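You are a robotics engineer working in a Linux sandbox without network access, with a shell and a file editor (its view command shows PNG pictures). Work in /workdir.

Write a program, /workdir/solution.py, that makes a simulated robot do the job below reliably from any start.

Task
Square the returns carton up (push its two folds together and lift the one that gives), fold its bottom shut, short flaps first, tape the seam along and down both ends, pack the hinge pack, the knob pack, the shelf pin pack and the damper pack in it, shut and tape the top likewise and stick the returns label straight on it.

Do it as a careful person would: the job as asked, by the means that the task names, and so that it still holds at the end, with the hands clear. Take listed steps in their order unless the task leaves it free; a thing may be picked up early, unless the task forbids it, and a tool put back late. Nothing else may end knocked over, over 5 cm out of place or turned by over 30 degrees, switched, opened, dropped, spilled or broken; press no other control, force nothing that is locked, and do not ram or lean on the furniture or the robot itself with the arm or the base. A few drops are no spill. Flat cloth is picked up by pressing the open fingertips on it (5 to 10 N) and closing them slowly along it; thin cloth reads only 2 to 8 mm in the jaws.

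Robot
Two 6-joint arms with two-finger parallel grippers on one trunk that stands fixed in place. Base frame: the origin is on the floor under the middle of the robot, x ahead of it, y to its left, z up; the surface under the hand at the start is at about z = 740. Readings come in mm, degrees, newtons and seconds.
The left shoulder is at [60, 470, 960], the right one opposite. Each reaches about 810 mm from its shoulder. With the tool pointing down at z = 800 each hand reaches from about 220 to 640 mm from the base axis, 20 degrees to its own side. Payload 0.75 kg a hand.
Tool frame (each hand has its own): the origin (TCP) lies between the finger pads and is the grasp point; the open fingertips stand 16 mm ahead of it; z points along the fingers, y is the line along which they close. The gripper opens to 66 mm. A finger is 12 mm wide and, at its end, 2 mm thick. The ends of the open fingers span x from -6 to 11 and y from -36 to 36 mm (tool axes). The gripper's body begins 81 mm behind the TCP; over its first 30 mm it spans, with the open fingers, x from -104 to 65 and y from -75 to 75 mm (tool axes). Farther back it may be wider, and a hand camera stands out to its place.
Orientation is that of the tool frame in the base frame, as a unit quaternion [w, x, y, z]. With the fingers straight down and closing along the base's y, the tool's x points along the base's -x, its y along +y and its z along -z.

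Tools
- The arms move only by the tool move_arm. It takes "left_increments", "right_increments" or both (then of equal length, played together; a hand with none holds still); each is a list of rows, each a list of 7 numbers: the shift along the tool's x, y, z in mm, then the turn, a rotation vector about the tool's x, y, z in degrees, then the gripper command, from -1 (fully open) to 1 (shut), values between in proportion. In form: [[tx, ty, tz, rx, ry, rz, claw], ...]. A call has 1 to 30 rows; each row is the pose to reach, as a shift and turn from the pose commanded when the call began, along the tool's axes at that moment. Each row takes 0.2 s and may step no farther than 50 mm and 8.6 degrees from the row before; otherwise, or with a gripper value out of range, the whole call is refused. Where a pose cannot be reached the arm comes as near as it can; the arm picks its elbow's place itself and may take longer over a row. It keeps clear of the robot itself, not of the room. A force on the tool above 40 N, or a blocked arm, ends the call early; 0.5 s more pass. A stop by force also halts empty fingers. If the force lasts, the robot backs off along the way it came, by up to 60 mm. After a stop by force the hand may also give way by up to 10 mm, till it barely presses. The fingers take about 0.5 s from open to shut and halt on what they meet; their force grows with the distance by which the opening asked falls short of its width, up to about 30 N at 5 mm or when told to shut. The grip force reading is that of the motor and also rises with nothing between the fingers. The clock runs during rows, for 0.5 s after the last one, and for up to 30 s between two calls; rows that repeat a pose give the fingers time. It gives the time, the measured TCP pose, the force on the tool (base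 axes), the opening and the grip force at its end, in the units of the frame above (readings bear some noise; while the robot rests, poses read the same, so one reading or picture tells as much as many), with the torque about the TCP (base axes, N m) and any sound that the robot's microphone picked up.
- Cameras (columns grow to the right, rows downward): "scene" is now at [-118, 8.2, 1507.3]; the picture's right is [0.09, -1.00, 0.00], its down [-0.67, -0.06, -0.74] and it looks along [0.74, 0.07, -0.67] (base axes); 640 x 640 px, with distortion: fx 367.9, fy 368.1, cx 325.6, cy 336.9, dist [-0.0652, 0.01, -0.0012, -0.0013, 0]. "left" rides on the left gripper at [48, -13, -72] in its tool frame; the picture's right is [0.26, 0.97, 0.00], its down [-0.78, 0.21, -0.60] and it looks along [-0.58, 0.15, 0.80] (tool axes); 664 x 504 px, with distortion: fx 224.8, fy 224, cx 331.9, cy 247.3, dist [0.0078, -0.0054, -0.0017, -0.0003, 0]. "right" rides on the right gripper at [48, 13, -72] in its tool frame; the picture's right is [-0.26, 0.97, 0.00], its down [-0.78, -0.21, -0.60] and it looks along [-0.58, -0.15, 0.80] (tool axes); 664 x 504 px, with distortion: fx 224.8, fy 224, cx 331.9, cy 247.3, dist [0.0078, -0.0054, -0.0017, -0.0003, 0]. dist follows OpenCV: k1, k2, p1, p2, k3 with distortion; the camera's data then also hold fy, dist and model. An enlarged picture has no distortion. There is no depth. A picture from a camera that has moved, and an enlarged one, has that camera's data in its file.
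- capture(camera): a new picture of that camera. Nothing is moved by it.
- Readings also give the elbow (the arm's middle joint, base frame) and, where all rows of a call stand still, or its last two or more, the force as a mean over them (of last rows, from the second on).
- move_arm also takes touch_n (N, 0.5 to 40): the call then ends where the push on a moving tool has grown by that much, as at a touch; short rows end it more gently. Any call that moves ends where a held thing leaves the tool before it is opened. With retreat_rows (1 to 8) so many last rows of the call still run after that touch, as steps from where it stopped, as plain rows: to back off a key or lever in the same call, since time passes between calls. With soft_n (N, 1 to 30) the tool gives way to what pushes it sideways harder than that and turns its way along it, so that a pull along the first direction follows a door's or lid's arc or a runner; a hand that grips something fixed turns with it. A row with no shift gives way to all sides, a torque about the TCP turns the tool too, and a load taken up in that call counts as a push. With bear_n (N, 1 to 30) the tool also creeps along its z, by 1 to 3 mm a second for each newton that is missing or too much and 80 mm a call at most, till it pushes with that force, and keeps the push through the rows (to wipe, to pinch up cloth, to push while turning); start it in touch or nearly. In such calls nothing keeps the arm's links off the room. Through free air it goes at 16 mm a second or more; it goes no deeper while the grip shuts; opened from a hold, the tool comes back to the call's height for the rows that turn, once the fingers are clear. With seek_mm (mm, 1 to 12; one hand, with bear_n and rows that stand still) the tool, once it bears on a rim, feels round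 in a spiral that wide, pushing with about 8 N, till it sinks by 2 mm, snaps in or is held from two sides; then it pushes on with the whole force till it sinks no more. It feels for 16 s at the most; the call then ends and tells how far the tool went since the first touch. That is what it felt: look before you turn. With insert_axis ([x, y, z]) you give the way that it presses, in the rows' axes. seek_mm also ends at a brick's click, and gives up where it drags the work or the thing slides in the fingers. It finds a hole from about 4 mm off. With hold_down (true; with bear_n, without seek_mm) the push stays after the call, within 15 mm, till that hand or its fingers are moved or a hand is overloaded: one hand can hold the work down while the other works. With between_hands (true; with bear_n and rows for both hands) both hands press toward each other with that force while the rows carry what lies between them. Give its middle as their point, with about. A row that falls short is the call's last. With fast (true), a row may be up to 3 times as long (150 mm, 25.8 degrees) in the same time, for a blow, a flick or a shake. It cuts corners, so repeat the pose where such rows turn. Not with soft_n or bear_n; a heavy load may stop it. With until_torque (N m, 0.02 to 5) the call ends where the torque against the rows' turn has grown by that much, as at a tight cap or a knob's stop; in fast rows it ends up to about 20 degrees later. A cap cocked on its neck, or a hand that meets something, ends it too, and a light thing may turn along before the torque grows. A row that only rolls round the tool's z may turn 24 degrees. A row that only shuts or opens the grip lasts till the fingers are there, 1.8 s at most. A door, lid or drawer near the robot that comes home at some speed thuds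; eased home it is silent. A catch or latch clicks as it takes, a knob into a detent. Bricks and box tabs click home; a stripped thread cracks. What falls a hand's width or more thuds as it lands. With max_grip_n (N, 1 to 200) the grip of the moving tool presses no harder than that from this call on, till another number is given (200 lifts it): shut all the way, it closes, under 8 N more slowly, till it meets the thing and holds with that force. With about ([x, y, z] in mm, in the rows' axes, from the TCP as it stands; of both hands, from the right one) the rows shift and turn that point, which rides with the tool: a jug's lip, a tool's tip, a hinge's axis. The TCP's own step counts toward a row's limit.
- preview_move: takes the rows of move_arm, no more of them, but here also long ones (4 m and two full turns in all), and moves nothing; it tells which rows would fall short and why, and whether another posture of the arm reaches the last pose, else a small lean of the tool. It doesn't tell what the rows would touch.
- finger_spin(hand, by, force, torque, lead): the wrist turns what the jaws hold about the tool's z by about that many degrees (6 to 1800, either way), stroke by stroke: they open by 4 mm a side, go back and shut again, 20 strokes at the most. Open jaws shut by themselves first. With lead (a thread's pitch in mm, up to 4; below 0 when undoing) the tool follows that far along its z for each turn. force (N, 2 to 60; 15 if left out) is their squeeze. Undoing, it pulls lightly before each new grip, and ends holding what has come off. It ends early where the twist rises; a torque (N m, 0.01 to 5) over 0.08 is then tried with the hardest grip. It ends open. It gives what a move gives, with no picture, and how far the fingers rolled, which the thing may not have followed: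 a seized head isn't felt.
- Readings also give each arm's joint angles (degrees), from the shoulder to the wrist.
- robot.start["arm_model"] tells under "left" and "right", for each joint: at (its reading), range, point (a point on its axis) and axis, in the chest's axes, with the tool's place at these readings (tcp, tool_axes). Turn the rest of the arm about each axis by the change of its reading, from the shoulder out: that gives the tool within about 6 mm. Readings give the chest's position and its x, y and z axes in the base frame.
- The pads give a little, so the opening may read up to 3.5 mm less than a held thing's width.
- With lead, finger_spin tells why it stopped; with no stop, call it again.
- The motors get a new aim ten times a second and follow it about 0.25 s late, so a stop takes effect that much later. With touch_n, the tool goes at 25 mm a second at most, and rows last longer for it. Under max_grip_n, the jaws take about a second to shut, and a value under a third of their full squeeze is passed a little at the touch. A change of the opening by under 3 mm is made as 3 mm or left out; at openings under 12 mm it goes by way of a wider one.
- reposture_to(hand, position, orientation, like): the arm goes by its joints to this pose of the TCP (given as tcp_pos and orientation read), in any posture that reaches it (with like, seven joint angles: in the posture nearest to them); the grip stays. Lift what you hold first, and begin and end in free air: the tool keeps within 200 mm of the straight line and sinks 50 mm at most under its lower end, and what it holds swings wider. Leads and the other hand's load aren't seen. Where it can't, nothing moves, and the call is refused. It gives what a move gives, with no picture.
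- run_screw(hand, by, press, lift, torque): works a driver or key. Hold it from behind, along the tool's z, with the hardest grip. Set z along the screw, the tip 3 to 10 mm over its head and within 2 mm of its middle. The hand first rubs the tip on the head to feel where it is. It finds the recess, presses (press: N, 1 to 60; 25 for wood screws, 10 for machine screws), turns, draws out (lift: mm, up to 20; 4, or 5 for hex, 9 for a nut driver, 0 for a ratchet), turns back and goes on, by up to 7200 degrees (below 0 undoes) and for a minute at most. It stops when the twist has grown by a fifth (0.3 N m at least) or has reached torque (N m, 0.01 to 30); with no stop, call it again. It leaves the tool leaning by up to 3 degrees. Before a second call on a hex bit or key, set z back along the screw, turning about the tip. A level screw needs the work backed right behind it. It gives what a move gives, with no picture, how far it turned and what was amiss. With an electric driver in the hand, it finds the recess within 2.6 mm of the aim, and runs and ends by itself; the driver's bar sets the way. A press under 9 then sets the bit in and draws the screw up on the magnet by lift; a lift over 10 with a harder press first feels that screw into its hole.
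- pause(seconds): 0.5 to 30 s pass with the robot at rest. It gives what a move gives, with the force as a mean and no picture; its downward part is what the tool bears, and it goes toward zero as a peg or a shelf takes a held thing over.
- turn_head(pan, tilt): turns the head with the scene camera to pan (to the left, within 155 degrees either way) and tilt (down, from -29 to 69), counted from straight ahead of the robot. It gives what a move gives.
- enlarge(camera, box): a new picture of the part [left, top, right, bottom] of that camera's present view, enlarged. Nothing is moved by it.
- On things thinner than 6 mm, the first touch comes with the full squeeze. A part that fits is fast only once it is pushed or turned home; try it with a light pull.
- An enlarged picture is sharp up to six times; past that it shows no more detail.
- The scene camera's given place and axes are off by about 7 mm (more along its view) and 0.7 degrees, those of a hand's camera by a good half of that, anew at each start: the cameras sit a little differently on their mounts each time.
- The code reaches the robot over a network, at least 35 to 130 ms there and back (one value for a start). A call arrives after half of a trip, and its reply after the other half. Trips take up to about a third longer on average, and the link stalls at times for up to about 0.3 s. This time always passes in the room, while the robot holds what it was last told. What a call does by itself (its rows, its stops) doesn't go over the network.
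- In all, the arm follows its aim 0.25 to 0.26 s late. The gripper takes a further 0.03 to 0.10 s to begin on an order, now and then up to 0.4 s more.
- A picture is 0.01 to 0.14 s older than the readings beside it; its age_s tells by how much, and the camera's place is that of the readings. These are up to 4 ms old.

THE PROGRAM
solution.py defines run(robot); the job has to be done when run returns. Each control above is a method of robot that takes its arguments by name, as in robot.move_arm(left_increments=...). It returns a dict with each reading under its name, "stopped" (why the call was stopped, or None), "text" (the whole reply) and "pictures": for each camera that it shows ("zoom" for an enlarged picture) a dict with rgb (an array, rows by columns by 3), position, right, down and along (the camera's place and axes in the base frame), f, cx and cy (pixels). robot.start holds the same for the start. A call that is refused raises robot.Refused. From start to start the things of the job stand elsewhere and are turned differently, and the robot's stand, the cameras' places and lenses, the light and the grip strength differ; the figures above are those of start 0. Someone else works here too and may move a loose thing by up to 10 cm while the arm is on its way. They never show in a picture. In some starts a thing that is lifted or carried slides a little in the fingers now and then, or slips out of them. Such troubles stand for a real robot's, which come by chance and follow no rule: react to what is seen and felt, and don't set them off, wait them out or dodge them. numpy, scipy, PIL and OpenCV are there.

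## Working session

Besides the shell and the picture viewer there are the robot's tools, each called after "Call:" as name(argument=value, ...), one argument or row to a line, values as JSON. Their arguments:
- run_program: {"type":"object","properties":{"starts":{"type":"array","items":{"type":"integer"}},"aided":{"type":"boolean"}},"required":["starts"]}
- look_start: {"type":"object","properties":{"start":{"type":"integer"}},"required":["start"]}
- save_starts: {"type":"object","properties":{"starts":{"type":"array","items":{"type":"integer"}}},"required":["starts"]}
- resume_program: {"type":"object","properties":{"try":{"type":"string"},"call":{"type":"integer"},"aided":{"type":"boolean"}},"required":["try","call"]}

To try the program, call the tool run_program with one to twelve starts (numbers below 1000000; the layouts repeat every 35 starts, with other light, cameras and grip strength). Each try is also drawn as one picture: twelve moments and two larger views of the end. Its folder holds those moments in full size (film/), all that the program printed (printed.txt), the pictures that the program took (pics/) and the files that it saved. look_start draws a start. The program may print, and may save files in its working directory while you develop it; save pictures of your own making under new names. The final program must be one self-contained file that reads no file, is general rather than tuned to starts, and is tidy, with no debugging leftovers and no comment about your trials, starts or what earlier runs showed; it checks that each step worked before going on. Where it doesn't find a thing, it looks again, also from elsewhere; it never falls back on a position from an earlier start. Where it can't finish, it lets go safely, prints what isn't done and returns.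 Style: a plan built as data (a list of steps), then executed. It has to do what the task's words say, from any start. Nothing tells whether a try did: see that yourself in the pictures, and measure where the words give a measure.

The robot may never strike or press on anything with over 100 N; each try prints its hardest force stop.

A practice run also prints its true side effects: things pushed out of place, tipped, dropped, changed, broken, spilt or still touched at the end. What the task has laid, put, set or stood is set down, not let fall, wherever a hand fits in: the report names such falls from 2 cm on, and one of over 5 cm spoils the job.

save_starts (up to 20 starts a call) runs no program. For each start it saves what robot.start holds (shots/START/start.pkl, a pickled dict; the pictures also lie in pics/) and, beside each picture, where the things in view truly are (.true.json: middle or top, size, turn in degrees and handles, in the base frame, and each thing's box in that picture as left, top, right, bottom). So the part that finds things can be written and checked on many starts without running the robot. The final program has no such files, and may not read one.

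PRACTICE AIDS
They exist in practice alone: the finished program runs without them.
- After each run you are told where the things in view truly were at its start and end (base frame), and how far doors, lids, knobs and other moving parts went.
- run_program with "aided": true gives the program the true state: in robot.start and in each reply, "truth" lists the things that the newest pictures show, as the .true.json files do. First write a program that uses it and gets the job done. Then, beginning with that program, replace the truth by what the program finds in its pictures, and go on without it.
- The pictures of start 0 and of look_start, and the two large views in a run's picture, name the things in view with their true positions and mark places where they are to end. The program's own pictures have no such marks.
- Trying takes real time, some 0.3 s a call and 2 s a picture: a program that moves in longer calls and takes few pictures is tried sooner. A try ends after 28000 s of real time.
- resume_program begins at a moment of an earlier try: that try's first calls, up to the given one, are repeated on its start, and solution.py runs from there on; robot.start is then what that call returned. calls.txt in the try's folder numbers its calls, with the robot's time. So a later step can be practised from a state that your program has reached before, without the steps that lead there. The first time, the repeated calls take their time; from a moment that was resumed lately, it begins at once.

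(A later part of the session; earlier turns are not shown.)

```bash
cd /workdir && cat runs/093_start303/printed.txt; wc -l prog/*.py; tail -75 runs/093_start303/calls.txt | cut -c1-200; ls runs/093_start303/pics/*.png | tail -30
```

```text
tape the bottom: a move ended early (stopped in row 28 (right hand): the held thing left the tool; the commanded pose is now the measured one)
tape the top: a move ended early (stopped in row 10 (right hand): the held thing left the tool; the commanded pose is now the measured one)
tape the top: a move ended early (right hand out of reach, approached as far as the arm can)
tape the top: a move ended early (right hand out of reach, approached as far as the arm can)
tape the top: a move ended early (right hand out of reach, approached as far as the arm can)
tape the top: a move ended early (right hand out of reach, approached as far as the arm can)
tape the top: a move ended early (right hand out of reach, approached as far as the arm can)
tape the top: a move ended early (right hand out of reach, approached as far as the arm can)
tape the top: a move ended early (right hand out of reach, approached as far as the arm can)
Not done: tape the top; stick the label on; take the hands away
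   150 prog/00_geometry.py
   164 prog/10_arm.py
   212 prog/20_vision.py
   127 prog/30_things.py
   247 prog/40_rig.py
   178 prog/50_job.py
   264 prog/60_carry.py
   334 prog/70_carton.py
   293 prog/80_tape.py
    97 prog/90_plan.py
  2066 total
520 1186.4 s enlarge
521 1186.6 s enlarge
522 1192.8 s move_arm
523 1192.8 s capture
524 1198.7 s move_arm
525 1198.8 s enlarge
526 1202.9 s move_arm
527 1207.0 s move_arm
528 1207.1 s capture
529 1208.8 s move_arm
530 1209.6 s reposture_to
531 1210.4 s reposture_to
532 1212.8 s move_arm
533 1214.0 s move_arm
534 1214.8 s reposture_to
535 1218.8 s move_arm
536 1222.8 s move_arm
537 1223.6 s reposture_to
538 1223.7 s enlarge
539 1224.9 s enlarge
540 1225.1 s enlarge
541 1231.2 s move_arm
542 1231.3 s capture
543 1237.2 s move_arm
544 1237.3 s enlarge
545 1241.4 s move_arm
546 1245.4 s move_arm
547 1245.5 s capture
548 1247.2 s move_arm
549 1248.0 s reposture_to
550 1248.8 s reposture_to
551 1251.1 s move_arm
552 1252.4 s move_arm
553 1253.2 s reposture_to
554 1257.2 s move_arm
555 1261.2 s move_arm
556 1262.0 s reposture_to
557 1262.1 s enlarge
558 1263.4 s enlarge
559 1263.5 s enlarge
560 1269.7 s move_arm
561 1269.8 s capture
562 1275.7 s move_arm
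563 1275.8 s enlarge
564 1279.9 s move_arm
565 1283.9 s move_arm
566 1284.0 s capture
567 1285.7 s move_arm
568 1286.5 s reposture_to
569 1287.3 s reposture_to
570 1289.6 s move_arm
571 1290.4 s reposture_to
572 1294.6 s move_arm
573 1298.7 s move_arm
574 1299.5 s reposture_to
575 1299.6 s enlarge
576 1300.8 s enlarge
577 1301.0 s enlarge
578 1307.1 s move_arm
579 1307.2 s capture
580 1313.1 s move_arm
581 1313.2 s enlarge
582 1317.3 s move_arm
583 1321.3 s move_arm
584 1321.4 s capture
585 1323.1 s move_arm
586 1323.9 s reposture_to
587 1324.7 s reposture_to
588 1327.0 s move_arm
589 1327.8 s reposture_to
590 1331.9 s move_arm
591 1335.9 s move_arm
592 1336.7 s reposture_to
593 1336.8 s enlarge
594 1338.0 s enlarge
runs/093_start303/pics/555_zoom.png
runs/093_start303/pics/557_right.png
runs/093_start303/pics/559_zoom.png
runs/093_start303/pics/562_right.png
runs/093_start303/pics/573_zoom.png
runs/093_start303/pics/574_zoom.png
runs/093_start303/pics/575_zoom.png
runs/093_start303/pics/577_right.png
runs/093_start303/pics/579_zoom.png
runs/093_start303/pics/582_right.png
runs/093_start303/pics/592_zoom.png
runs/093_start303/pics/593_zoom.png
runs/093_start303/pics/594_zoom.png
runs/093_start303/pics/596_right.png
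runs/093_start303/pics/598_zoom.png
runs/093_start303/pics/602_right.png
runs/093_start303/pics/612_zoom.png
runs/093_start303/pics/613_zoom.png
runs/093_start303/pics/614_zoom.png
runs/093_start303/pics/616_right.png
runs/093_start303/pics/618_zoom.png
runs/093_start303/pics/621_right.png
runs/093_start303/pics/630_zoom.png
runs/093_start303/pics/631_zoom.png
runs/093_start303/pics/632_zoom.png
runs/093_start303/pics/635_right.png
runs/093_start303/pics/637_zoom.png
runs/093_start303/pics/640_right.png
runs/093_start303/pics/649_zoom.png
runs/093_start303/pics/650_zoom.png
```

View /workdir/runs/093_start303/film.png

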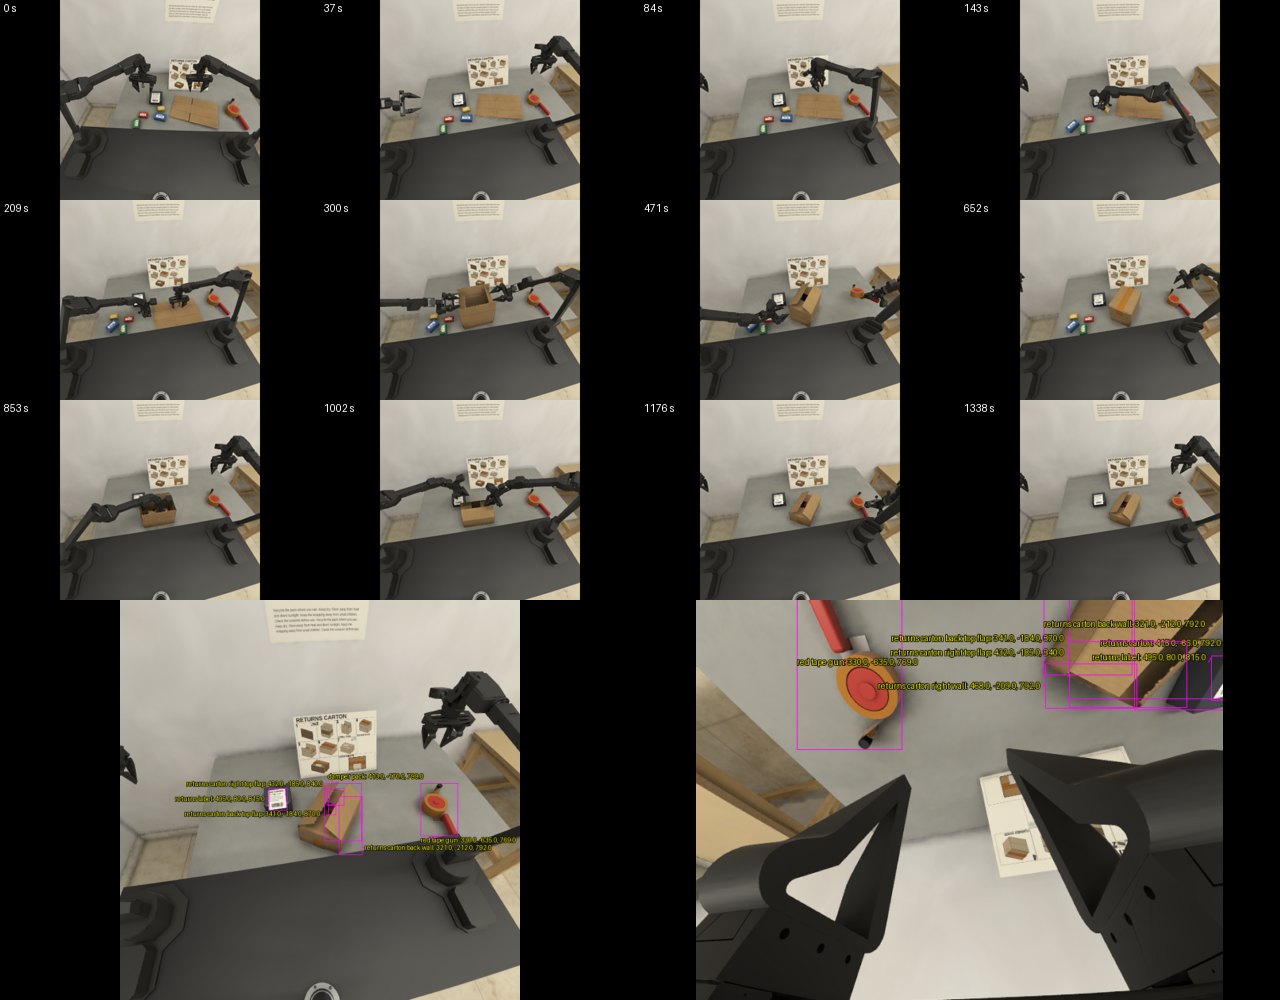

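```bash
cd /workdir && cat prog/80_tape.py
```

```text
# ---------------------------------------------------------------------- tape

GRIP_POINT = vec(3, 0, 4)  # where the gun's handle lies between the pads


def gun_hold(lean):
    """The tool's pose in the gun's frame, leaning back along the handle."""
    return placing(GRIP_POINT, (-182, HANDLE_AT[1], -8), leaning(lean) @ turn(180 * Z))


def see_gun(job):
    """Finds the gun on the table, at last from right over its handle; gives the hold by which it can be taken."""
    rig = job.rig
    rig.travel("right", REST)
    gun = job.find("tape gun")
    for _ in range(3):
        hold = max(map(gun_hold, (28, 36, 44, 20)), key=lambda hold: np.isfinite(
            rig.room_for("right", [gun @ hold + 120 * Z, gun @ hold])))
        rig.travel("right", gun @ hold + 80 * Z, [gun @ hold], opening=44)
        above, expected = rig.right.target, gun
        gun = job.find("tape gun", rig.look("right"))
        if apart(gun, expected) < 30 and apart(rig.right.target, above) < 1:
            return hold
    raise Trouble("the tape gun is not where it seems to be")


def take_gun(job):
    """Lifts the gun by its handle, lets it settle in the fingers and sees how it then lies there."""
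    rig, hold = job.rig, see_gun(job)
    grasp, job.gun_home = job.places["tape gun"] @ hold, job.gun_home or job.places["tape gun"]
    rig.move(speed=80, dwell=1, right=[grasp + 60 * Z, grasp])
    rig.grip(right=0)
    if abs(rig.width("right") - HANDLE[1]) > 6:
        raise Trouble("the right hand has missed the tape gun's handle")
    job.note_held("right", "tape gun", hold)
    rig.move(speed=80, dwell=3, right=grasp + 120 * Z)
    rig.grip(15, right=0)
    rig.call("pause", seconds=1)
    rig.grip(right=0)
    see_gun_in_hand(job)


def see_gun_in_hand(job):
    """Finds how the gun lies in the fingers, where its weight turns it."""
    rig, hold = job.rig, gun_hold(48)
    views = [rig.look(at=rig.right.pose @ hold.inverse @ ROLL_AT, span=450), rig.look("right")]

    def sights(change):
        gun = rig.right.pose @ hold.nudged(change).inverse
        return [(view, moved(gun, shape), colour) for view in views
                for shape, colour in ((GUN_SHAPE, "warm"), (GUN_REDS, "red"))]

    change, edges, _ = fit_outlines(sights, (6, 1, 5, 1.5, 12, 4), (40, 24, 12, 6, 3))
    if edges < 50:
        raise Trouble("the tape gun does not lie in the hand as it should")
    job.note_held("right", "tape gun", hold.nudged(change))


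def put_gun_back(job):
    """Lays the gun down where it was taken from."""
    rig, home = job.rig, job.gun_home
    pose = home @ (gun_hold(35) - 8 * X)  # the gun slides forward as it lies down
    rig.travel("right", pose + 110 * Z, [pose])
    rig.move(speed=60, right=[pose + 45 * Z, pose])
    job.note_empty("right")
    rig.move(right=pose)
    rig.grip(right=44)
    job.note("tape gun", home)
    rig.move(right=pose + 90 * Z)


def roller(job, x, z, tilt, force=0 * X, y=0, pry=0):
    """The right hand with the gun's roller at a place on the carton.

    The long handle pries the jaws open and so turns in them; the hand makes up for it by the angle `pry`.
    """
    pose, hold = job.carton.pose, job.held["right"][1]
    tool = pose @ Pose((x, y, z), axes(-Y, x=cos(tilt) * X - sin(tilt) * Z)) @ hold
    way = np.sign(np.cross(hold.inverse.p, force @ pose.R.T @ tool.R)[2])
    return Press(tool @ Pose(R=turn(way * pry * Z)), pose.R @ force, hold.inverse.p)


def stroke(job, places, force, y=0, pressing=False):
    """Rolls tape on through places (x, z, tilt), and once more if it is not heard to come off the roll.

    Gives the angle by which the gun has pried.
    """
    rig, clear, pry = job.rig, np.r_[-12 * unit(force)[::2], 0], 0
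    silent = set(range(1, len(places)))
    for again in range(3):
        if again:
            rig.move(speed=70, right=[roller(job, *places[-1]), roller(job, *places[-1] + clear)])
        if again or not pressing:
            rig.move(speed=70, right=roller(job, *places[0] + clear))
            see_gun_in_hand(job)
            width = rig.width("right")
            rig.move(speed=40, right=[roller(job, *places[0] + clear, y=y), roller(job, *places[0], y=y)])
            rig.move(speed=40, right=roller(job, *places[0], force, y))
            pry = 9.5 * np.sqrt(np.clip(rig.width("right") - width - .25, 0, 2)) + 2 * again * bool(force[0])
        for k in range(1, len(places)):
            if force[2]:
                nose = job.held["right"][1].inverse.p
                places[:, 1] += .6 * np.clip((rig.right.pose @ nose - rig.right.target @ nose)[2], -8, 8)
            rig.heard = ""
            rig.move(speed=40, right=roller(job, *places[k], force, y, pry))
            silent -= {k} if "rip" in rig.heard else set()
        if not silent:
            break
    return pry


def run_gun(job):
    """Rolls the tape up the far end, along the seam and down the near end, while the left hand holds the flaps."""
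    rig, pose = job.rig, job.carton.pose
    end, top, tail = END + ROLLER, TOP + ROLLER, 7 if job.packed else -2
    on_seam = pose @ placing(TIP, (-76, 0, TOP), leaning(38))
    beside = pose @ placing(TIP, (-40, 60, TOP), axes((.5, -.87, -1.05), x=Z))
    rig.travel("left", on_seam + 75 * Z, [on_seam], opening=OPEN)
    job.check_carton()
    rig.move(speed=60, dwell=1, left=Press(on_seam, -16 * Z))
    if (pose.inverse @ rig.left.pose @ TIP)[2] > TOP + 10:
        raise Trouble("the flaps do not go flat")
    job.note_carton(job.carton.but(upper=90))

    rig.travel("right", roller(job, end + 35, 30, 98), [roller(job, 0, top, 75), roller(job, -end, 0, 38)])
    rig.move(left=Press(on_seam, pose.R @ (2, 0, -20)))
    stroke(job, vec((end, tail, 110), (end, 42, 106)), -7 * X, -3)
    rig.move(speed=60, right=[roller(job, end + 6, 44, 104), roller(job, end + 6, top + 12, 94)],
             left=Press(on_seam, -18 * Z))
    stroke(job, np.linspace((114, top, 80), (34, top, 78), 3), -9 * Z, 3)

    rig.move(speed=80, left=[on_seam, on_seam + pose.R @ (-20, 0, 50)])
    rig.travel("left", beside + 50 * Z, [beside], opening=0)
    rig.move(speed=60, left=[beside, Press(beside, -18 * Z)])
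    level = (pose.inverse @ rig.right.target @ job.held["right"][1].inverse).p[2]
    stroke(job, np.linspace((34, level, 78), (-116, level, 66), 4), -9 * Z, 3, pressing=True)
    rig.move(speed=60, right=[roller(job, -116, level + 8, 62), roller(job, -end - 12, level + 8, 40)],
             left=Press(beside, pose.R @ (-2, 0, -18)))
    pry = stroke(job, vec((-end, 33, 24), (-end, tail, 27)), 7 * X, 2)

    rig.heard = ""
    for tilt in (40, 46, 51, 56, 61):  # tips the blade into the tape
        if "snap" not in rig.heard:
            rig.move(speed=50, right=roller(job, -END - max(ROLLER, 29 * sin(tilt - 24.4)), tail, tilt, 6 * X, 2, pry))
    rig.move(speed=50, right=roller(job, -end - 10, tail, 50), left=Press(beside, -18 * Z))
    rig.move(speed=80, right=[roller(job, -end - 45, 10, 56), roller(job, -end - 45, 60, 60, y=-170)])
    rig.move(left=[beside, beside + pose.R @ (0, 40, 60)])


def bare_part(job):
    """The part of the seam or of its ends that the tape doesn't cover, if any."""
    rig, pose = job.rig, job.see_carton().pose
    tails = {end: [(end * END, y, z) for z in range(22, 48, 5) for y in (-7, 7)] for end in ENDS.values()}
    near = rig.last_view
    rig.travel("right", pose @ Pose((190, -30, 60), axes((-.2, .3, -1), x=X)), opening=44)
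    parts = (("seam", near, SEAM), ("near end", near, tails[-1]), ("far end", rig.look("right"), tails[1]))
    return next((part for part, view, points in parts if view.shows("tape", pose @ points).mean() < .85), None)


def tape(job):
    """Tapes the seam along and down both ends, and leaves the gun in its place."""
    if not job.again or bare_part(job):
        take_gun(job)
        job.see_carton()
        run_gun(job)
        put_gun_back(job)
        part = bare_part(job)
        if part:
            raise Trouble(f"the tape does not cover the {part}")
    for _ in range(3):
        see_gun(job)
        if apart(job.places["tape gun"] @ Pose(ROLL_AT), job.gun_home @ Pose(ROLL_AT)) < 35:
            return
        take_gun(job)
        put_gun_back(job)
    raise Trouble("the tape gun does not stay in its place")


# --------------------------------------------------------------------- label

def laying(label, hold):
    """The hand that holds a label: over the place where it goes, at that place, and clear of it again."""
    return [label @ (hold + shift) for shift in ((28, 0, 85), (0, 0, 0), (-110, 0, 45))]


def dabbing(label, pitch):
    """Open fingertips that press a label down at its far end, in its middle and at its near end."""
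    def at(x, height, force):
        return Press(label @ placing(TIP, (x, 0, height), from_end(1, pitch, 180)), -force * Z)

    dab = [(15, 0), (2, 0), (0, 12), (2, 0), (15, 0)]
    return [at(40, 40, 0), *(at(x, *step) for x in (40, 0, -40) for step in dab), at(-40, 50, 0)]


def label_ways(job):
    """The ways to bring the label to the carton: hand, hold, its poses at the feeder, goal, the other hand's poses."""
    rig, source = job.rig, job.places["label"]
    for hand, skew, pitch, side in product(HANDS, (0, 20), (27, 33, 40), (1, -1)):
        end = ENDS[hand]
        R = turn(skew * end * Z) @ axes((cos(pitch), 0, -sin(pitch)), x=side * end * Y)
        hold = placing((3, 0, 9), -48 * X, R)
        way = [source @ (hold + shift) for shift in ((-35, 0, 15), (-20, 0, 0), (0, 0, 0), (-100, 0, 50))]
        for flap in (FAR, NEAR) if rig.room_for(hand, way, ["label"], 34) > 6 else ():
            goal = job.carton.pose @ Pose((0, 42 * flap, TOP), turn((90 + 90 * end) * Z))
            if rig.room_for(hand, laying(goal, hold), ["carton"], 0) > 6:
                for dabs in (dabbing(goal, pitch) for pitch in (72, 58, 44, 30)):
                    if rig.room_for(other_hand(hand), dabs, ["carton", *PACKS], 44) > 6:
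                        yield hand, hold, way, goal, dabs


def make_way_for_label(job):
    """Moves the carton, if need be, so that a hand gets at both the label and the carton's top."""
    def will_do(pose):
        job.note_carton(carton.but(pose=pose))
        way = next(label_ways(job), None)
        job.note_carton(carton)
        return way is not None

    for _ in range(4):
        carton = job.see_carton()
        if will_do(carton.pose):
            return
        touch = placing(TIP, carton.pose.p + TOP * Z, leaning(0))
        for x, y in in_order(np.hypot, range(-60, 61, 30), range(-200, 41, 40)):
            shift, pose = vec(x, y, 0), carton.pose + (x, y, 0)
            if (gap_to(others_than(job, "carton"), np.vstack(carton.but(pose=pose).shape)) > 30
                    and all(will_do(pose + off) for off in (0 * X, 12 * X, -12 * X, 12 * Y, -12 * Y))):
                drag(job.rig, OPEN, 13, right=(touch, touch + shift))
                job.note_carton(carton.but(pose=pose))
                break
        else:
            shove(job, "bench")
    raise Trouble("no hand can bring the label to the carton")


def see_label(job, near):
    """The label's pose, if it is seen about there; fingers may hide much of it."""
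    view = job.rig.look(at=near.p, span=330)
    change, edges, _ = fit_outlines(lambda x: [(view, moved(near.slid(x), LABEL_SHAPE), "white")],
                                    (15, 15, 10), (40, 20, 8, 3))
    pose = near.slid(change)
    white = view.shows("white", pose @ [(x, y, 0) for x in range(10, 51, 10) for y in range(-30, 31, 10)])
    return pose if edges > 25 and white.mean() > .25 else None


def peel_label(job):
    """Draws the label off its feeder."""
    rig = job.rig
    rig.rest()
    source = job.find("label")
    make_way_for_label(job)
    hand, hold, way, *job.label_goal = next(label_ways(job))
    rig.travel(other_hand(hand), REST)
    rig.travel(hand, way[0], way[1:], opening=34)
    seen = see_label(job, source)
    if apart(seen, source) > 12 if seen else not job.again:
        raise Trouble("the label feeder has been moved")
    rig.move(speed=40, **{hand: way[1:3]})
    rig.grip(**{hand: 0})
    job.note_held(hand, "label", hold)
    rig.move(speed=35, **{hand: way[3]})


def stick_label(job):
    """Lays the label on a long flap, far end first, and has the other hand press it on."""
    rig = job.rig
    if not job.held:
        peel_label(job)
    (hand, (_, hold)), = job.held.items()
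    other, (goal, dabs) = other_hand(hand), job.label_goal
    over, *onward = laying(goal, hold)
    rig.travel(hand, over, onward)
    rig.move(speed=60, **{hand: goal @ hold + 10 * Z})
    seen = see_label(job, goal + 2 * Z)
    job.note_empty(hand)
    if not seen:
        raise Trouble("the label is not in the fingers")
    hold = seen.inverse @ (goal + 2 * Z) @ hold
    rig.move(speed=40, **{hand: [goal @ hold + 10 * Z, goal @ hold + 4 * Z]})

    rig.travel(other, dabs[0], dabs[1:], opening=44)
    rig.move(speed=50, **{other: dabs[1:4]})
    rig.grip(**{hand: 10})
    rig.move(speed=30, **{hand: goal @ (hold + (-30, 0, 10))})
    rig.move(**{hand: laying(goal, hold)[-1]})
    for part in (dabs[4:9], dabs[9:14], dabs[14:]):
        rig.move(speed=70, dwell=1, **{other: part})
    for hand in (other, hand):
        rig.travel(hand, REST)
    seen = see_label(job, goal)
    carton = job.carton.fitted([rig.look(at=job.carton.pose.p, span=640)])
    if not seen or abs(wrap(seen.yaw - carton.pose.yaw, 180)) > 6:
        raise Trouble("the label does not lie straight on the carton")
```

```bash
cd /workdir && cat prog/00_geometry.py prog/10_arm.py
```

```text
"""Erects, tapes, packs, closes and labels a returns carton with two soft arms.

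Lengths are in mm, angles in degrees and forces in N; places are in the base
frame unless a name says otherwise.  The job is the list of steps in PLAN, at
the end of the file.
"""
from contextlib import suppress
from functools import partial
from itertools import chain, product

import cv2
import numpy as np
from scipy.ndimage import binary_fill_holes
from scipy.optimize import least_squares
from scipy.spatial.transform import Rotation


class Trouble(Exception):
    """A step did not have the effect that it should have."""


class Unreachable(Trouble):
    """An arm cannot take a pose, or finds no clear way to it."""


# ------------------------------------------------------------------ geometry

X, Y, Z = np.eye(3)
TABLE = 740.0
CUBE = np.array([(x, y, z) for x in (-.5, .5) for y in (-.5, .5) for z in (-.5, .5)])


def vec(*numbers):
    return np.array(numbers, float)


def norm(v):
    return np.linalg.norm(v, axis=-1)


def unit(v):
    return np.asarray(v, float) / norm(v)


def sin(degrees):
    return np.sin(np.radians(degrees))


def cos(degrees):
    return np.cos(np.radians(degrees))


def angle_of(x, y):
    return np.degrees(np.arctan2(y, x))


def wrap(degrees, period=360):
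    return (degrees + period / 2) % period - period / 2


def turn(rotation_vector):
    """Rotation matrix of a rotation vector."""
    return cv2.Rodrigues(np.radians(np.asarray(rotation_vector, float)))[0]


def turn_of(matrix):
    """Rotation vector of a rotation matrix."""
    return np.degrees(Rotation.from_matrix(matrix).as_rotvec())


def axes(z, x=None, y=None):
    """Rotation matrix with this z axis, and its x or y axis as near as can be to the one given."""
    z = unit(z)
    x = unit(np.cross(np.cross(z, x) if y is None else y, z))
    return np.column_stack([x, np.cross(z, x), z])


class Pose:
    """A place p and a rotation R.  pose @ other chains poses, pose @ points maps points."""

    def __init__(self, p=(0, 0, 0), R=np.eye(3)):
        self.p, self.R = np.array(p, float), np.array(R, float)

    def __matmul__(self, other):
        if isinstance(other, Pose):
            return Pose(self @ other.p, self.R @ other.R)
        return self.p + np.asarray(other, float) @ self.R.T

    def __add__(self, shift):
        return Pose(self.p + shift, self.R)

    def __sub__(self, shift):
        return Pose(self.p - shift, self.R)

    @property
    def inverse(self):
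        return Pose(-self.p @ self.R, self.R.T)

    @property
    def yaw(self):
        return angle_of(*self.R[:2, 0])

    def nudged(self, change):
        """Shifted by change[:3] and turned by change[3:], in its own axes."""
        return self @ Pose(change[:3], turn(change[3:]))

    def slid(self, change):
        """Shifted by change[:2] over the table and turned by change[2] about the vertical."""
        return Pose(self.p + (change[0], change[1], 0), turn(change[2] * Z) @ self.R)

    def swung(self, rotation_vector, about):
        """Turned about an axis through the point `about`."""
        R = turn(rotation_vector)
        return Pose(about + R @ (self.p - about), R @ self.R)

    def toward(self, other, share):
        return Pose(self.p + share * (other.p - self.p), self.R @ turn(share * turn_of(self.R.T @ other.R)))


def placing(point, at, R):
    """The pose with rotation R that brings its own `point` to the place `at`."""
    return Pose(np.asarray(at, float) - R @ np.asarray(point, float), R)


def apart(one, other, period=360):
    """How far two poses on the table differ: the shift, plus 1 mm for each degree of turn."""
    return norm((one.p - other.p)[:2]) + abs(wrap(one.yaw - other.yaw, period))


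def block(centre, size):
    """Corners of a box."""
    return np.asarray(centre, float) + CUBE * size


def drum(centre, radius, height, sides=24):
    """Corners of a prism that stands for an upright cylinder."""
    around = np.arange(sides) * 360 / sides
    rim = radius * np.column_stack([cos(around), sin(around), 0 * around])
    return np.asarray(centre, float) + np.vstack([rim - Z * height / 2, rim + Z * height / 2])


def box_distance(box, points):
    """Signed distance of points from a box, given as (pose of its middle, size)."""
    pose, size = box
    beyond = np.abs((points - pose.p) @ pose.R) - np.asarray(size) / 2
    return norm(np.maximum(beyond, 0)) + np.minimum(beyond.max(-1), 0)


def gap_to(boxes, points):
    return min((box_distance(box, points).min() for box in boxes), default=np.inf)
# ---------------------------------------------------------------------- arms

HANDS = ("left", "right")
OPEN = 66.0
TIP = vec(3, 0, 15.5)  # the end of the shut fingers, in the tool frame
LINKS = [vec(0, 0, 0), vec(59.55, 0, 300), vec(0, 0, 200), vec(0, 0, 100), vec(0, 0, 104.7), vec(0, 0, 95.1)]
LIMITS = np.array([(-175, 175), (-104, 70), (16, 178), (-175, 175), (-105, 126), (-175, 175)], float)
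LINK_WEIGHTS = [(1, vec(21, 0, 226), 7.7), (2, vec(0, 0, 106), 3.1), (3, vec(0, 0, 51), 4.0),
                (4, vec(0, 0, 47), 1.1), (5, vec(-12, 0, -15), 5.9)]
STIFFNESS = vec(1.08, 4.7, 4.0, 1.35, 1.5, 0.5)  # N m for each degree that a joint is off its aim
NOTHING = np.zeros((0, 4))
REST = vec(0, -15, 95, 0, 90, 0)  # a posture that leaves the table free


def other_hand(hand):
    return HANDS[hand == "left"]


def joint_turns(axis, degrees):
    """Rotation matrices about the y or z axis for an array of angles."""
    i, j = (0, 1) if axis == 2 else (2, 0)
    R = np.zeros(np.shape(degrees) + (3, 3))
    R[..., axis, axis] = 1
    R[..., i, i] = R[..., j, j] = cos(degrees)
    R[..., j, i] = sin(degrees)
    R[..., i, j] = -R[..., j, i]
    return R


class Arm:
    """One arm: its kinematics, what its readings are off by, and what it was last told.

    Joint angles are always as the motors read them; poses are where the tool truly is.
    """

    def __init__(self, name):
        self.name = name
        self.side = 1 if name == "right" else -1
        self.shoulder = vec(60, -470 * self.side, 960)
        self.error = np.zeros(12)  # joint zeros, then shift and turn of the shoulder
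        self.camera = None  # pose of the hand's camera in the tool frame
        self.joints = REST  # as last read
        self.goal = REST  # where they should be
        self.aim = REST  # what the motors were told, to get them there
        self.drift = np.zeros(6)  # the way that each joint last went, from -1 to 1
        self.effort = np.zeros(6)  # joint torques with which the tool is pressing
        self.opening, self.squeeze = OPEN, 200
        self.load = None  # (weight, its place in the tool frame)
        self.carried = NOTHING  # balls around what the hand holds, in the tool frame

    def chain(self, q):
        """Joint places (the last is the TCP), joint axes and link rotations for postures q."""
        places, joint_axes, links = [self.shoulder + 0 * q[..., :3]], [], []
        R = np.eye(3)
        for k, axis in enumerate((2, 1, 1, 2, 1, 2)):
            sign = self.side if axis == 2 else 1
            R = R @ joint_turns(axis, sign * q[..., k])
            joint_axes.append(sign * R[..., axis])
            links.append(R)
            places.append(places[-1] + R @ LINKS[k])
        return np.array(places), np.array(joint_axes), links

    def nominal(self, q):
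        places, _, links = self.chain(q)
        return Pose(places[-1], links[-1])

    def footing(self, error):
        return placing(self.shoulder, self.shoulder + error[6:9], turn(error[9:]))

    def pose_at(self, q, error=None):
        error = self.error if error is None else error
        return self.footing(error) @ self.nominal(q + error[:6])

    @property
    def pose(self):
        return self.pose_at(self.joints)

    @property
    def target(self):
        return self.pose_at(self.goal)

    def nominal_postures(self, pose):
        """The two wrist postures that give a pose; none if it is too far off."""
        wrist = pose.p - pose.R[:, 2] * (LINKS[4][2] + LINKS[5][2]) - self.shoulder
        upper, fore, span = norm(LINKS[1]), LINKS[2][2] + LINKS[3][2], norm(wrist)
        if not 20 < span < upper + fore:
            return []
        crook = angle_of(LINKS[1][2], LINKS[1][0])
        waist = angle_of(*wrist[:2])
        lift = np.degrees(np.arccos((upper ** 2 + span ** 2 - fore ** 2) / (2 * upper * span)))
        shoulder = angle_of(wrist[2], norm(wrist[:2])) - lift - crook
        elbow = 180 + crook - np.degrees(np.arccos((upper ** 2 + fore ** 2 - span ** 2) / (2 * upper * fore)))
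        M = (turn(waist * Z) @ turn((shoulder + elbow) * Y)).T @ pose.R
        roll, spin = angle_of(M[0, 2], M[1, 2]), angle_of(-M[2, 0], M[2, 1])
        bend = angle_of(M[2, 2], norm(M[:2, 2]))
        return [vec(self.side * waist, shoulder, elbow, self.side * wrap(roll + flip), sign * bend,
                    self.side * wrap(spin + flip)) for flip, sign in ((0, 1), (180, -1))]

    def postures(self, pose, margin=3):
        """The postures within the joints' ranges that bring the tool to a pose."""
        found = [q - self.error[:6] for q in self.nominal_postures(self.footing(self.error).inverse @ pose)]
        return [q for q in found if np.all((q > LIMITS[:, 0] + margin) & (q < LIMITS[:, 1] - margin))]

    def posture(self, pose, near):
        found = self.postures(pose)
        if not found:
            raise Unreachable(f"the {self.name} hand cannot reach {pose.p.round()}")
        return min(found, key=lambda q: np.abs(q - near).sum())

    def track(self, q, poses):
        """Postures, close together, that take the tool from posture q straight through the poses."""
        way = [q]
        for pose in poses:
            start = self.pose_at(way[-1])
            count = int(max(norm(pose.p - start.p) / 12, norm(turn_of(start.R.T @ pose.R)) / 4)) + 1
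            for k in range(count):
                way.append(self.posture(start.toward(pose, (k + 1) / count), way[-1]))
                if np.abs(way[-1] - way[-2]).max() > 35:
                    raise Unreachable(f"the {self.name} wrist would have to flip on the way")
        return np.array(way)

    def torques(self, q, force, at):
        """Joint torques of a force on the tool point `at`."""
        places, joint_axes, links = self.chain(q)
        return np.cross(joint_axes, places[-1] + links[-1] @ at - places[:-1]) @ force / 1000

    def lag(self, q, drift):
        """How far weight and friction keep the joints off their aim."""
        places, joint_axes, links = self.chain(q)
        own = np.zeros(6)
        for k, point, weight in LINK_WEIGHTS:
            lever = np.cross(joint_axes, places[k] + links[k] @ point - places[:-1])
            own[:k + 1] -= weight * lever[:k + 1, 2] / 1000
        extra = self.torques(q, -self.load[0] * Z, self.load[1]) if self.load else np.zeros(6)
        sag = vec(0, .26, 0, 0, 0, 0) + vec(0, .12, .12, .75, .2, .5) * own + extra / STIFFNESS
        friction = vec(.12, .29, .1, .13, .12, .18) + vec(0, .08, .08, .15, .1, 0) * np.abs(own + extra)
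        return sag - drift * friction

    def hand_balls(self, opening):
        """Balls (x, y, z, radius) that cover the hand, in the tool frame."""
        finger = [(3, 1, 11, 4.5), (2, 4, -2, 8), (0, 8, -19, 13), (0, 13, -40, 17), (0, 13, -65, 18)]
        fingers = [(x, side * (opening / 2 + y), z, r) for side in (-1, 1) for x, y, z, r in finger]
        rail = [(x, y, -98, 18) for x in (-16, 16) for y in (-52, -26, 0, 26, 52)]
        rest = [(51, 13 * self.side, -76, 14), (-79, 0, -106, 29), (-45, 0, -115, 18),
                (0, 0, -135, 30), (0, 0, -168, 32), (0, 0, -200, 40)]
        return fingers + rail + rest

    def balls(self, q, opening=None, carried=None):
        """Centres (for each posture in q) and radii of balls that cover the hand, its load and the forearm."""
        places, _, links = self.chain(np.atleast_2d(q) + self.error[:6])
        hand = np.vstack([self.hand_balls(self.opening if opening is None else opening),
                          self.carried if carried is None else carried])
        along = np.linspace(0, .88, 8)[:, None]
        centres = np.concatenate([places[-1][:, None] + hand[:, :3] @ links[-1].transpose(0, 2, 1),
                                  places[2][:, None] * (1 - along) + places[4][:, None] * along], axis=1)
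        return self.footing(self.error) @ centres, np.r_[hand[:, 3], np.full(len(along), 36)]


class Press(Pose):
    """A waypoint at which the tool's point `at` is also to press with a force."""

    def __init__(self, pose, force, at=TIP):
        super().__init__(pose.p, pose.R)
        self.force, self.at = np.asarray(force, float), at
```

```bash
cd /workdir && cat prog/40_rig.py prog/90_plan.py
```

```text
# ----------------------------------------------------------------- the robot

class Rig:
    """Moves the two arms through true poses and takes pictures with true camera poses."""

    def __init__(self, robot):
        self.robot = robot
        self.arms = {hand: Arm(hand) for hand in HANDS}
        self.left, self.right = self.arms["left"], self.arms["right"]
        self.obstacles = dict(FURNITURE)
        self.head_error = np.zeros(6)
        self.overview = None  # the last whole view of the scene camera
        self.last_view = None
        self.reserve = 10  # how far planned work keeps the joints from their stops
        self.heard = ""  # the sounds since this was last emptied
        self.chance = np.random.default_rng(0)
        self.read(robot.start)
        for arm in self.arms.values():
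            arm.goal = arm.aim = arm.joints

    def call(self, control, **arguments):
        reply = getattr(self.robot, control)(**arguments)
        self.read(reply)
        self.heard += str(reply.get("heard", ""))
        return reply

    def read(self, reply):
        if "left_tcp_pos" not in reply:
            return
        self.readings = {key: value for key, value in reply.items() if key != "pictures"}
        for hand, arm in self.arms.items():
            rough = np.delete(reply[hand + "_joint angles"], 2)
            rotation = Rotation.from_quat(np.roll(reply[hand + "_orientation"], -1))
            told = Pose(reply[hand + "_tcp_pos"], rotation.as_matrix())
            finer = [q for q in arm.nominal_postures(told) if np.abs(q - rough).max() < .5]
            arm.joints = (finer[0] + rough) / 2 if finer else rough

    def width(self, hand):
        return self.readings[hand + "_gripper_width"]

    # Moving

    def relax(self, hand):
        """Aims an arm at where it is, so that it presses on nothing and its aim is known exactly."""
        arm = self.arms[hand]
        arm.goal, arm.effort, arm.drift = arm.joints, np.zeros(6), np.zeros(6)
        arm.aim = arm.joints - arm.lag(arm.joints, arm.drift)
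        pose = arm.nominal(arm.aim)
        try:
            self.call("reposture_to", hand=hand, position=pose.p.tolist(), like=np.insert(arm.aim, 2, 0).tolist(),
                      orientation=np.roll(Rotation.from_matrix(pose.R).as_quat(), 1).tolist())
        except self.robot.Refused:
            arm.aim = arm.joints

    def play(self, rows, opening=None, **options):
        """Sends rows of motor aims to the arms, whose fingers go evenly to `opening` meanwhile.

        Raises Trouble if the robot stops short.
        """
        arguments = {}
        for hand, aims in rows.items():
            arm = self.arms[hand]
            steps = [arm.nominal(arm.aim).inverse @ arm.nominal(aim) for aim in aims]
            widths = np.linspace(arm.opening, arm.opening if opening is None else opening, len(aims) + 1)[1:]
            arm.opening = widths[-1]
            arguments[hand + "_increments"] = [np.r_[step.p, turn_of(step.R), 1 - 2 * width / OPEN].tolist()
                                               for step, width in zip(steps, widths)]
        reply = self.call("move_arm", **arguments, **options)
        reason = reply["stopped"] or next((key for key in reply if "out of reach" in key), None)
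        for hand, aims in rows.items():
            self.arms[hand].aim = aims[-1]
        if reason:
            for hand in HANDS:
                self.relax(hand)
            raise Trouble(f"a move ended early ({reason})")

    def move(self, speed=150, dwell=0, opening=None, **paths):
        """Takes one or both hands through waypoints, in step with each other.

        A waypoint is a Pose or a Press, reached on a straight line, or a posture, reached by the joints.
        """
        paths = {hand: path if isinstance(path, list) else [path] for hand, path in paths.items()}
        states = {hand: [np.r_[self.arms[hand].goal, self.arms[hand].effort]] for hand in paths}
        for k in range(max(map(len, paths.values()))):
            legs = {hand: self.leg(self.arms[hand], states[hand][-1], path[min(k, len(path) - 1)])
                    for hand, path in paths.items()}
            shares = np.linspace(0, 1, max(map(len, legs.values())))[1:]
            for hand, leg in legs.items():
                states[hand] += list(resample(leg, np.linspace(0, 1, len(leg)), shares))
        states = {hand: np.array(way) for hand, way in states.items()}
        clock = np.r_[0, np.cumsum(np.max([self.rows_for(self.arms[hand], way, speed)
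                                           for hand, way in states.items()], axis=0))]
        calls = int(clock[-1] / (26 - dwell)) + 1
        for k in range(calls):
            times = clock[-1] / calls * (k + eased(clock[-1] / calls))
            rows = {hand: [self.aim_for(self.arms[hand], state) for state in resample(way, clock, times)]
                    for hand, way in states.items()}
            self.play({hand: aims + aims[-1:] * dwell * (k == calls - 1) for hand, aims in rows.items()}, opening)

    @staticmethod
    def leg(arm, state, waypoint):
        """Postures and pressing torques, side by side, from a state to a waypoint."""
        if isinstance(waypoint, np.ndarray):
            way = np.linspace(state[:6], waypoint, int(np.abs(waypoint - state[:6]).max() / 2) + 2)
        else:
            way = arm.track(state[:6], [waypoint])
        effort = arm.torques(way[-1], waypoint.force, waypoint.at) if isinstance(waypoint, Press) else np.zeros(6)
        return np.hstack([way, np.linspace(state[6:], effort, len(way))])

    @staticmethod
    def rows_for(arm, states, speed):
        """How many rows of 0.2 s each step between states is to take."""
        aims = states[:, :6] + states[:, 6:] / STIFFNESS
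        places, _, links = arm.chain(aims)
        turned = norm(turn_of(links[-1][:-1].transpose(0, 2, 1) @ links[-1][1:]))
        return np.max([norm(np.diff(places[-1], axis=0)) / min(speed / 5, 32), turned / min(speed / 12, 6.2),
                       np.abs(np.diff(aims, axis=0)).max(1) / 12], axis=0) + 1e-6

    @staticmethod
    def aim_for(arm, state):
        """The motor aim that brings the joints to a state against weight and friction."""
        arm.drift = np.clip(arm.drift + np.clip((state[:6] - arm.goal) / .15, -1.2, 1.2), -1, 1)
        arm.goal, arm.effort = state[:6], state[6:]
        aim = arm.goal - arm.lag(arm.goal, arm.drift) + arm.effort / STIFFNESS
        return np.clip(aim, LIMITS[:, 0] + .5, LIMITS[:, 1] - .5)

    def grip(self, force=200, **openings):
        """Sets the opening of one or both hands."""
        if all((self.arms[hand].opening, self.arms[hand].squeeze) == (openings[hand], force) for hand in openings):
            return
        for hand, opening in openings.items():
            self.arms[hand].opening, self.arms[hand].squeeze = opening, force
        self.play({hand: [self.arms[hand].aim] * 3 for hand in openings}, max_grip_n=force)

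    # Keeping clear

    def clearance(self, hand, postures, ignore=(), opening=None, carried=None):
        """For each posture, the least distance of the arm from the obstacles and from the other arm."""
        centres, radii = self.arms[hand].balls(postures, opening, carried)
        gaps = [box_distance(box, centres) for name, boxes in self.obstacles.items() if name not in ignore
                for box in boxes]
        for other in self.arms.values():
            if other.name != hand and other.name not in ignore:
                others, other_radii = other.balls(other.goal)
                gaps.append((norm(centres[:, :, None] - others[0]) - other_radii).min(-1) - 10)
        return (np.min(gaps, axis=0) - radii).min(-1)

    def way_is_clear(self, hand, corners, margin=28):
        """Whether a way through postures keeps a margin, or near its ends as much as they have."""
        way = np.vstack([np.linspace(a, b, int(np.abs(b - a).max() / 3) + 2) for a, b in zip(corners, corners[1:])])
        centres = self.arms[hand].balls(way)[0]
        gone = np.r_[0, np.cumsum(norm(np.diff(centres, axis=0)).max(1))]
        gaps = self.clearance(hand, way)
        needed = np.minimum(gaps[0] - 2 + .1 * gone, gaps[-1] - 2 + .1 * (gone[-1] - gone))
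        return np.all(gaps > np.minimum(needed, margin))

    def route(self, hand, end):
        """Postures that lead an arm clear of everything to the posture `end`."""
        arm = self.arms[hand]

        def raised(q, height, back):
            pose = arm.pose_at(q)
            above = arm.postures(pose + height * (Z - back * pose.R[:, 2]))
            near = [p for p in above if np.abs(p - q).max() < 70]
            return near[0] if near else np.clip(q - vec(0, height / 8, 0, 0, 0, 0), *(LIMITS + (4, -4)).T)

        start = arm.goal
        vias = [[]] + [[raised(start, height, first), raised(end, height, last)]
                       for height, first, last in product((50, 100, 170, 250), (0, .4), (0, .4))]
        for spread in np.repeat((10, 20, 30, 45), 100):
            pair = [q + spread * self.chance.normal((-.4, -.6, 0, 0, 0, 0), (.8, .7, .7, 1, 1, 1))
                    for q in (start, end)]
            vias.append([np.clip(q, *(LIMITS + (4, -4)).T) for q in pair])
        for via in vias:
            if self.way_is_clear(hand, [start, *via, end]):
                return [*via, end]
        raise Unreachable(f"the {hand} arm has no clear way to {arm.pose_at(end).p.round()}")

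    def posture_for(self, hand, poses):
        """A posture at the first pose from which the arm can go on through the others."""
        arm = self.arms[hand]
        for q in sorted(arm.postures(poses[0]), key=lambda q: abs(q[3]) + .3 * np.abs(q - arm.goal).max()):
            try:
                arm.track(q, poses[1:])
                return q
            except Unreachable:
                continue
        raise Unreachable(f"the {hand} hand cannot work at {poses[-1].p.round()}")

    def room_for(self, hand, poses, ignore=(), opening=None, carried=None):
        """The least distance from the obstacles of a hand that follows these poses; very low if it cannot."""
        arm = self.arms[hand]
        if not all(arm.postures(pose, self.reserve) for pose in poses[::-1]):
            return -np.inf
        try:
            way = arm.track(self.posture_for(hand, poses), poses[1:])
        except Unreachable:
            return -np.inf
        if len(way) > 1 and np.abs(way[:, 4]).min() < 7:  # the wrist would be straight, where it spins
            return -np.inf
        return self.clearance(hand, way, HANDS + tuple(ignore), opening, carried).min()

    def travel(self, hand, goal, then=(), opening=None):
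        """Takes a hand through free air to a posture, or to a pose from which it can follow `then`."""
        arm = self.arms[hand]
        end = goal if isinstance(goal, np.ndarray) else self.posture_for(hand, [goal, *then])
        other = self.arms[other_hand(hand)]
        if not other.effort.any() and self.clearance(hand, end, ignore=self.obstacles)[0] < 10:
            self.move(speed=200, **{other.name: self.route(other.name, REST)})
        if np.abs(end - arm.goal).max() > .05 or opening not in (None, arm.opening):
            self.move(speed=200, opening=opening, **{hand: self.route(hand, end)})

    def rest(self):
        """Takes both arms out of the scene camera's way."""
        for hand in HANDS:
            self.travel(hand, REST)

    # Looking

    def look(self, camera="scene", at=None, span=500):
        """A new view; with `at`, of the scene camera enlarged to show `span` mm around that place."""
        if at is None:
            view = View(self.call("capture", camera=camera)["pictures"][camera])
        else:
            whole = self.overview
            size = len(whole.value)
            half = min(span / 2 * whole.lens[0, 0] / (whole.pose.inverse @ at)[2], size / 2)
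            middle = np.clip(whole.pixels(at), half, size - half)
            box = [int(edge) for edge in np.r_[middle - half, middle + half]]
            view = View(self.call("enlarge", camera=camera, box=box)["pictures"]["zoom"], whole.balance)
        if camera == "scene":
            view.pose = view.told.nudged(self.head_error)
            self.overview = view if at is None else self.overview
        elif self.arms[camera].camera:
            view.pose = self.arms[camera].pose @ self.arms[camera].camera
        self.last_view = view
        return view


def resample(rows, times, new_times):
    return np.column_stack([np.interp(new_times, times, column) for column in np.transpose(rows)])


def eased(rows):
    """Shares of a way that takes this many rows at full speed, with a gentle start and stop."""
    speeds = np.r_[.5, np.ones(int(np.ceil(max(rows - 1.3, 0)))), .55, .25]
    return np.cumsum(speeds) / speeds.sum()
# ------------------------------------------------------------------ the plan

def clear_hands(job):
    """Puts down what the hands hold and takes the arms out of the way."""
    rig = job.rig
    if any(arm.effort.any() for arm in rig.arms.values()):
        rig.move(speed=40, left=rig.left.goal, right=rig.right.goal)  # both stop pressing at once
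    for hand, arm in rig.arms.items():
        name, hold = job.held.get(hand, (None, None))
        if name != "label" and rig.width(hand) < 10:
            job.note_empty(hand)
        if hand not in job.held and rig.clearance(hand, arm.goal)[0] < 25:
            opening = max(arm.opening, min(rig.width(hand) + 14, OPEN))
            for back, up in ((40, 25), (40, 0), (15, 40)):
                with suppress(Unreachable):
                    rig.move(speed=80, opening=opening, **{hand: arm.target - back * arm.target.R[:, 2] + up * Z})
                    break
    for hand, (name, hold) in list(job.held.items()):
        if name == "tape gun":
            put_gun_back(job)
        elif name in PACKS:
            rig.travel(hand, job.places[name] @ hold + 60 * Z)
            set_down(job, hand, job.places[name])
    for hand in HANDS:
        rig.travel(hand, REST)
        rig.relax(hand)


def look_again(job):
    """Finds the things anew, as they may have slipped or been moved; a pack may have fallen into the carton."""
    if not job.spots:
        return
    carton = job.carton
    if carton.lying:
        job.see_carton(carton, carton.but(corner=FLAT), carton.but(corner=50), Carton(job.spots["bench"]))
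    else:
        job.see_carton(carton, *(carton.but(upper=folds) for folds in FOLDS))
    is_open = job.carton.lower and len(job.packed) < len(PACKS)
    for name in ["tape gun", *PACKS]:
        if name not in job.packed and not (is_open and name in PACKS and is_in_carton(job, name)):
            job.find(name)


def closing(end):
    """The steps that shut and tape the end of the carton that is up."""
    return [
        (f"fold the short flaps of the {end} in", fold_short_flaps),
        (f"fold the far long flap of the {end} over them", crease_long_flap, FAR),
        (f"fold the near long flap of the {end} over them", crease_long_flap, NEAR),
        (f"press the {end} shut", press_long_flaps),
        (f"turn the {end}'s seam toward the tape gun", shove, "taping"),
        (f"tape the {end}", tape),
    ]


PLAN = [  # what is done, the function that does and checks it, and its arguments
    ("look the table over", survey),
    ("make room for the carton", make_room),
    ("draw the flat carton within reach", draw_near),
    ("square the carton up", square_up),
    ("stand it bottom up", stand_up),
    *closing("bottom"),
    ("see that there is still room", make_room),
    ("slide the carton to where it can be turned over", shove, "turning"),
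    ("turn it upright", turn_over),
    *[(f"pack the {name}", pack, name) for name in PACKS],
    *closing("top"),
    ("stick the label on", stick_label),
    ("take the hands away", clear_hands),
]
ATTEMPTS = 8


def carry_out(job, title, action, *arguments):
    """Does one step; after trouble of any kind it lets go, looks and does it anew.  Tells whether it worked."""
    for attempt in range(ATTEMPTS):
        job.again, job.rig.reserve = attempt > 0, max(10 - 2 * attempt, 4)
        try:
            action(job, *arguments)
            return True
        except Exception as trouble:
            print(f"{title}: {trouble}")
        try:
            clear_hands(job)
            look_again(job)
        except Exception as trouble:
            print(f"letting go: {trouble}")
    return False


def run(robot):
    job = Job(robot)
    for number, step in enumerate(PLAN):
        if not carry_out(job, *step):
            print("Not done:", "; ".join(title for title, *_ in PLAN[number:]))
            return
    print("Done.")
```

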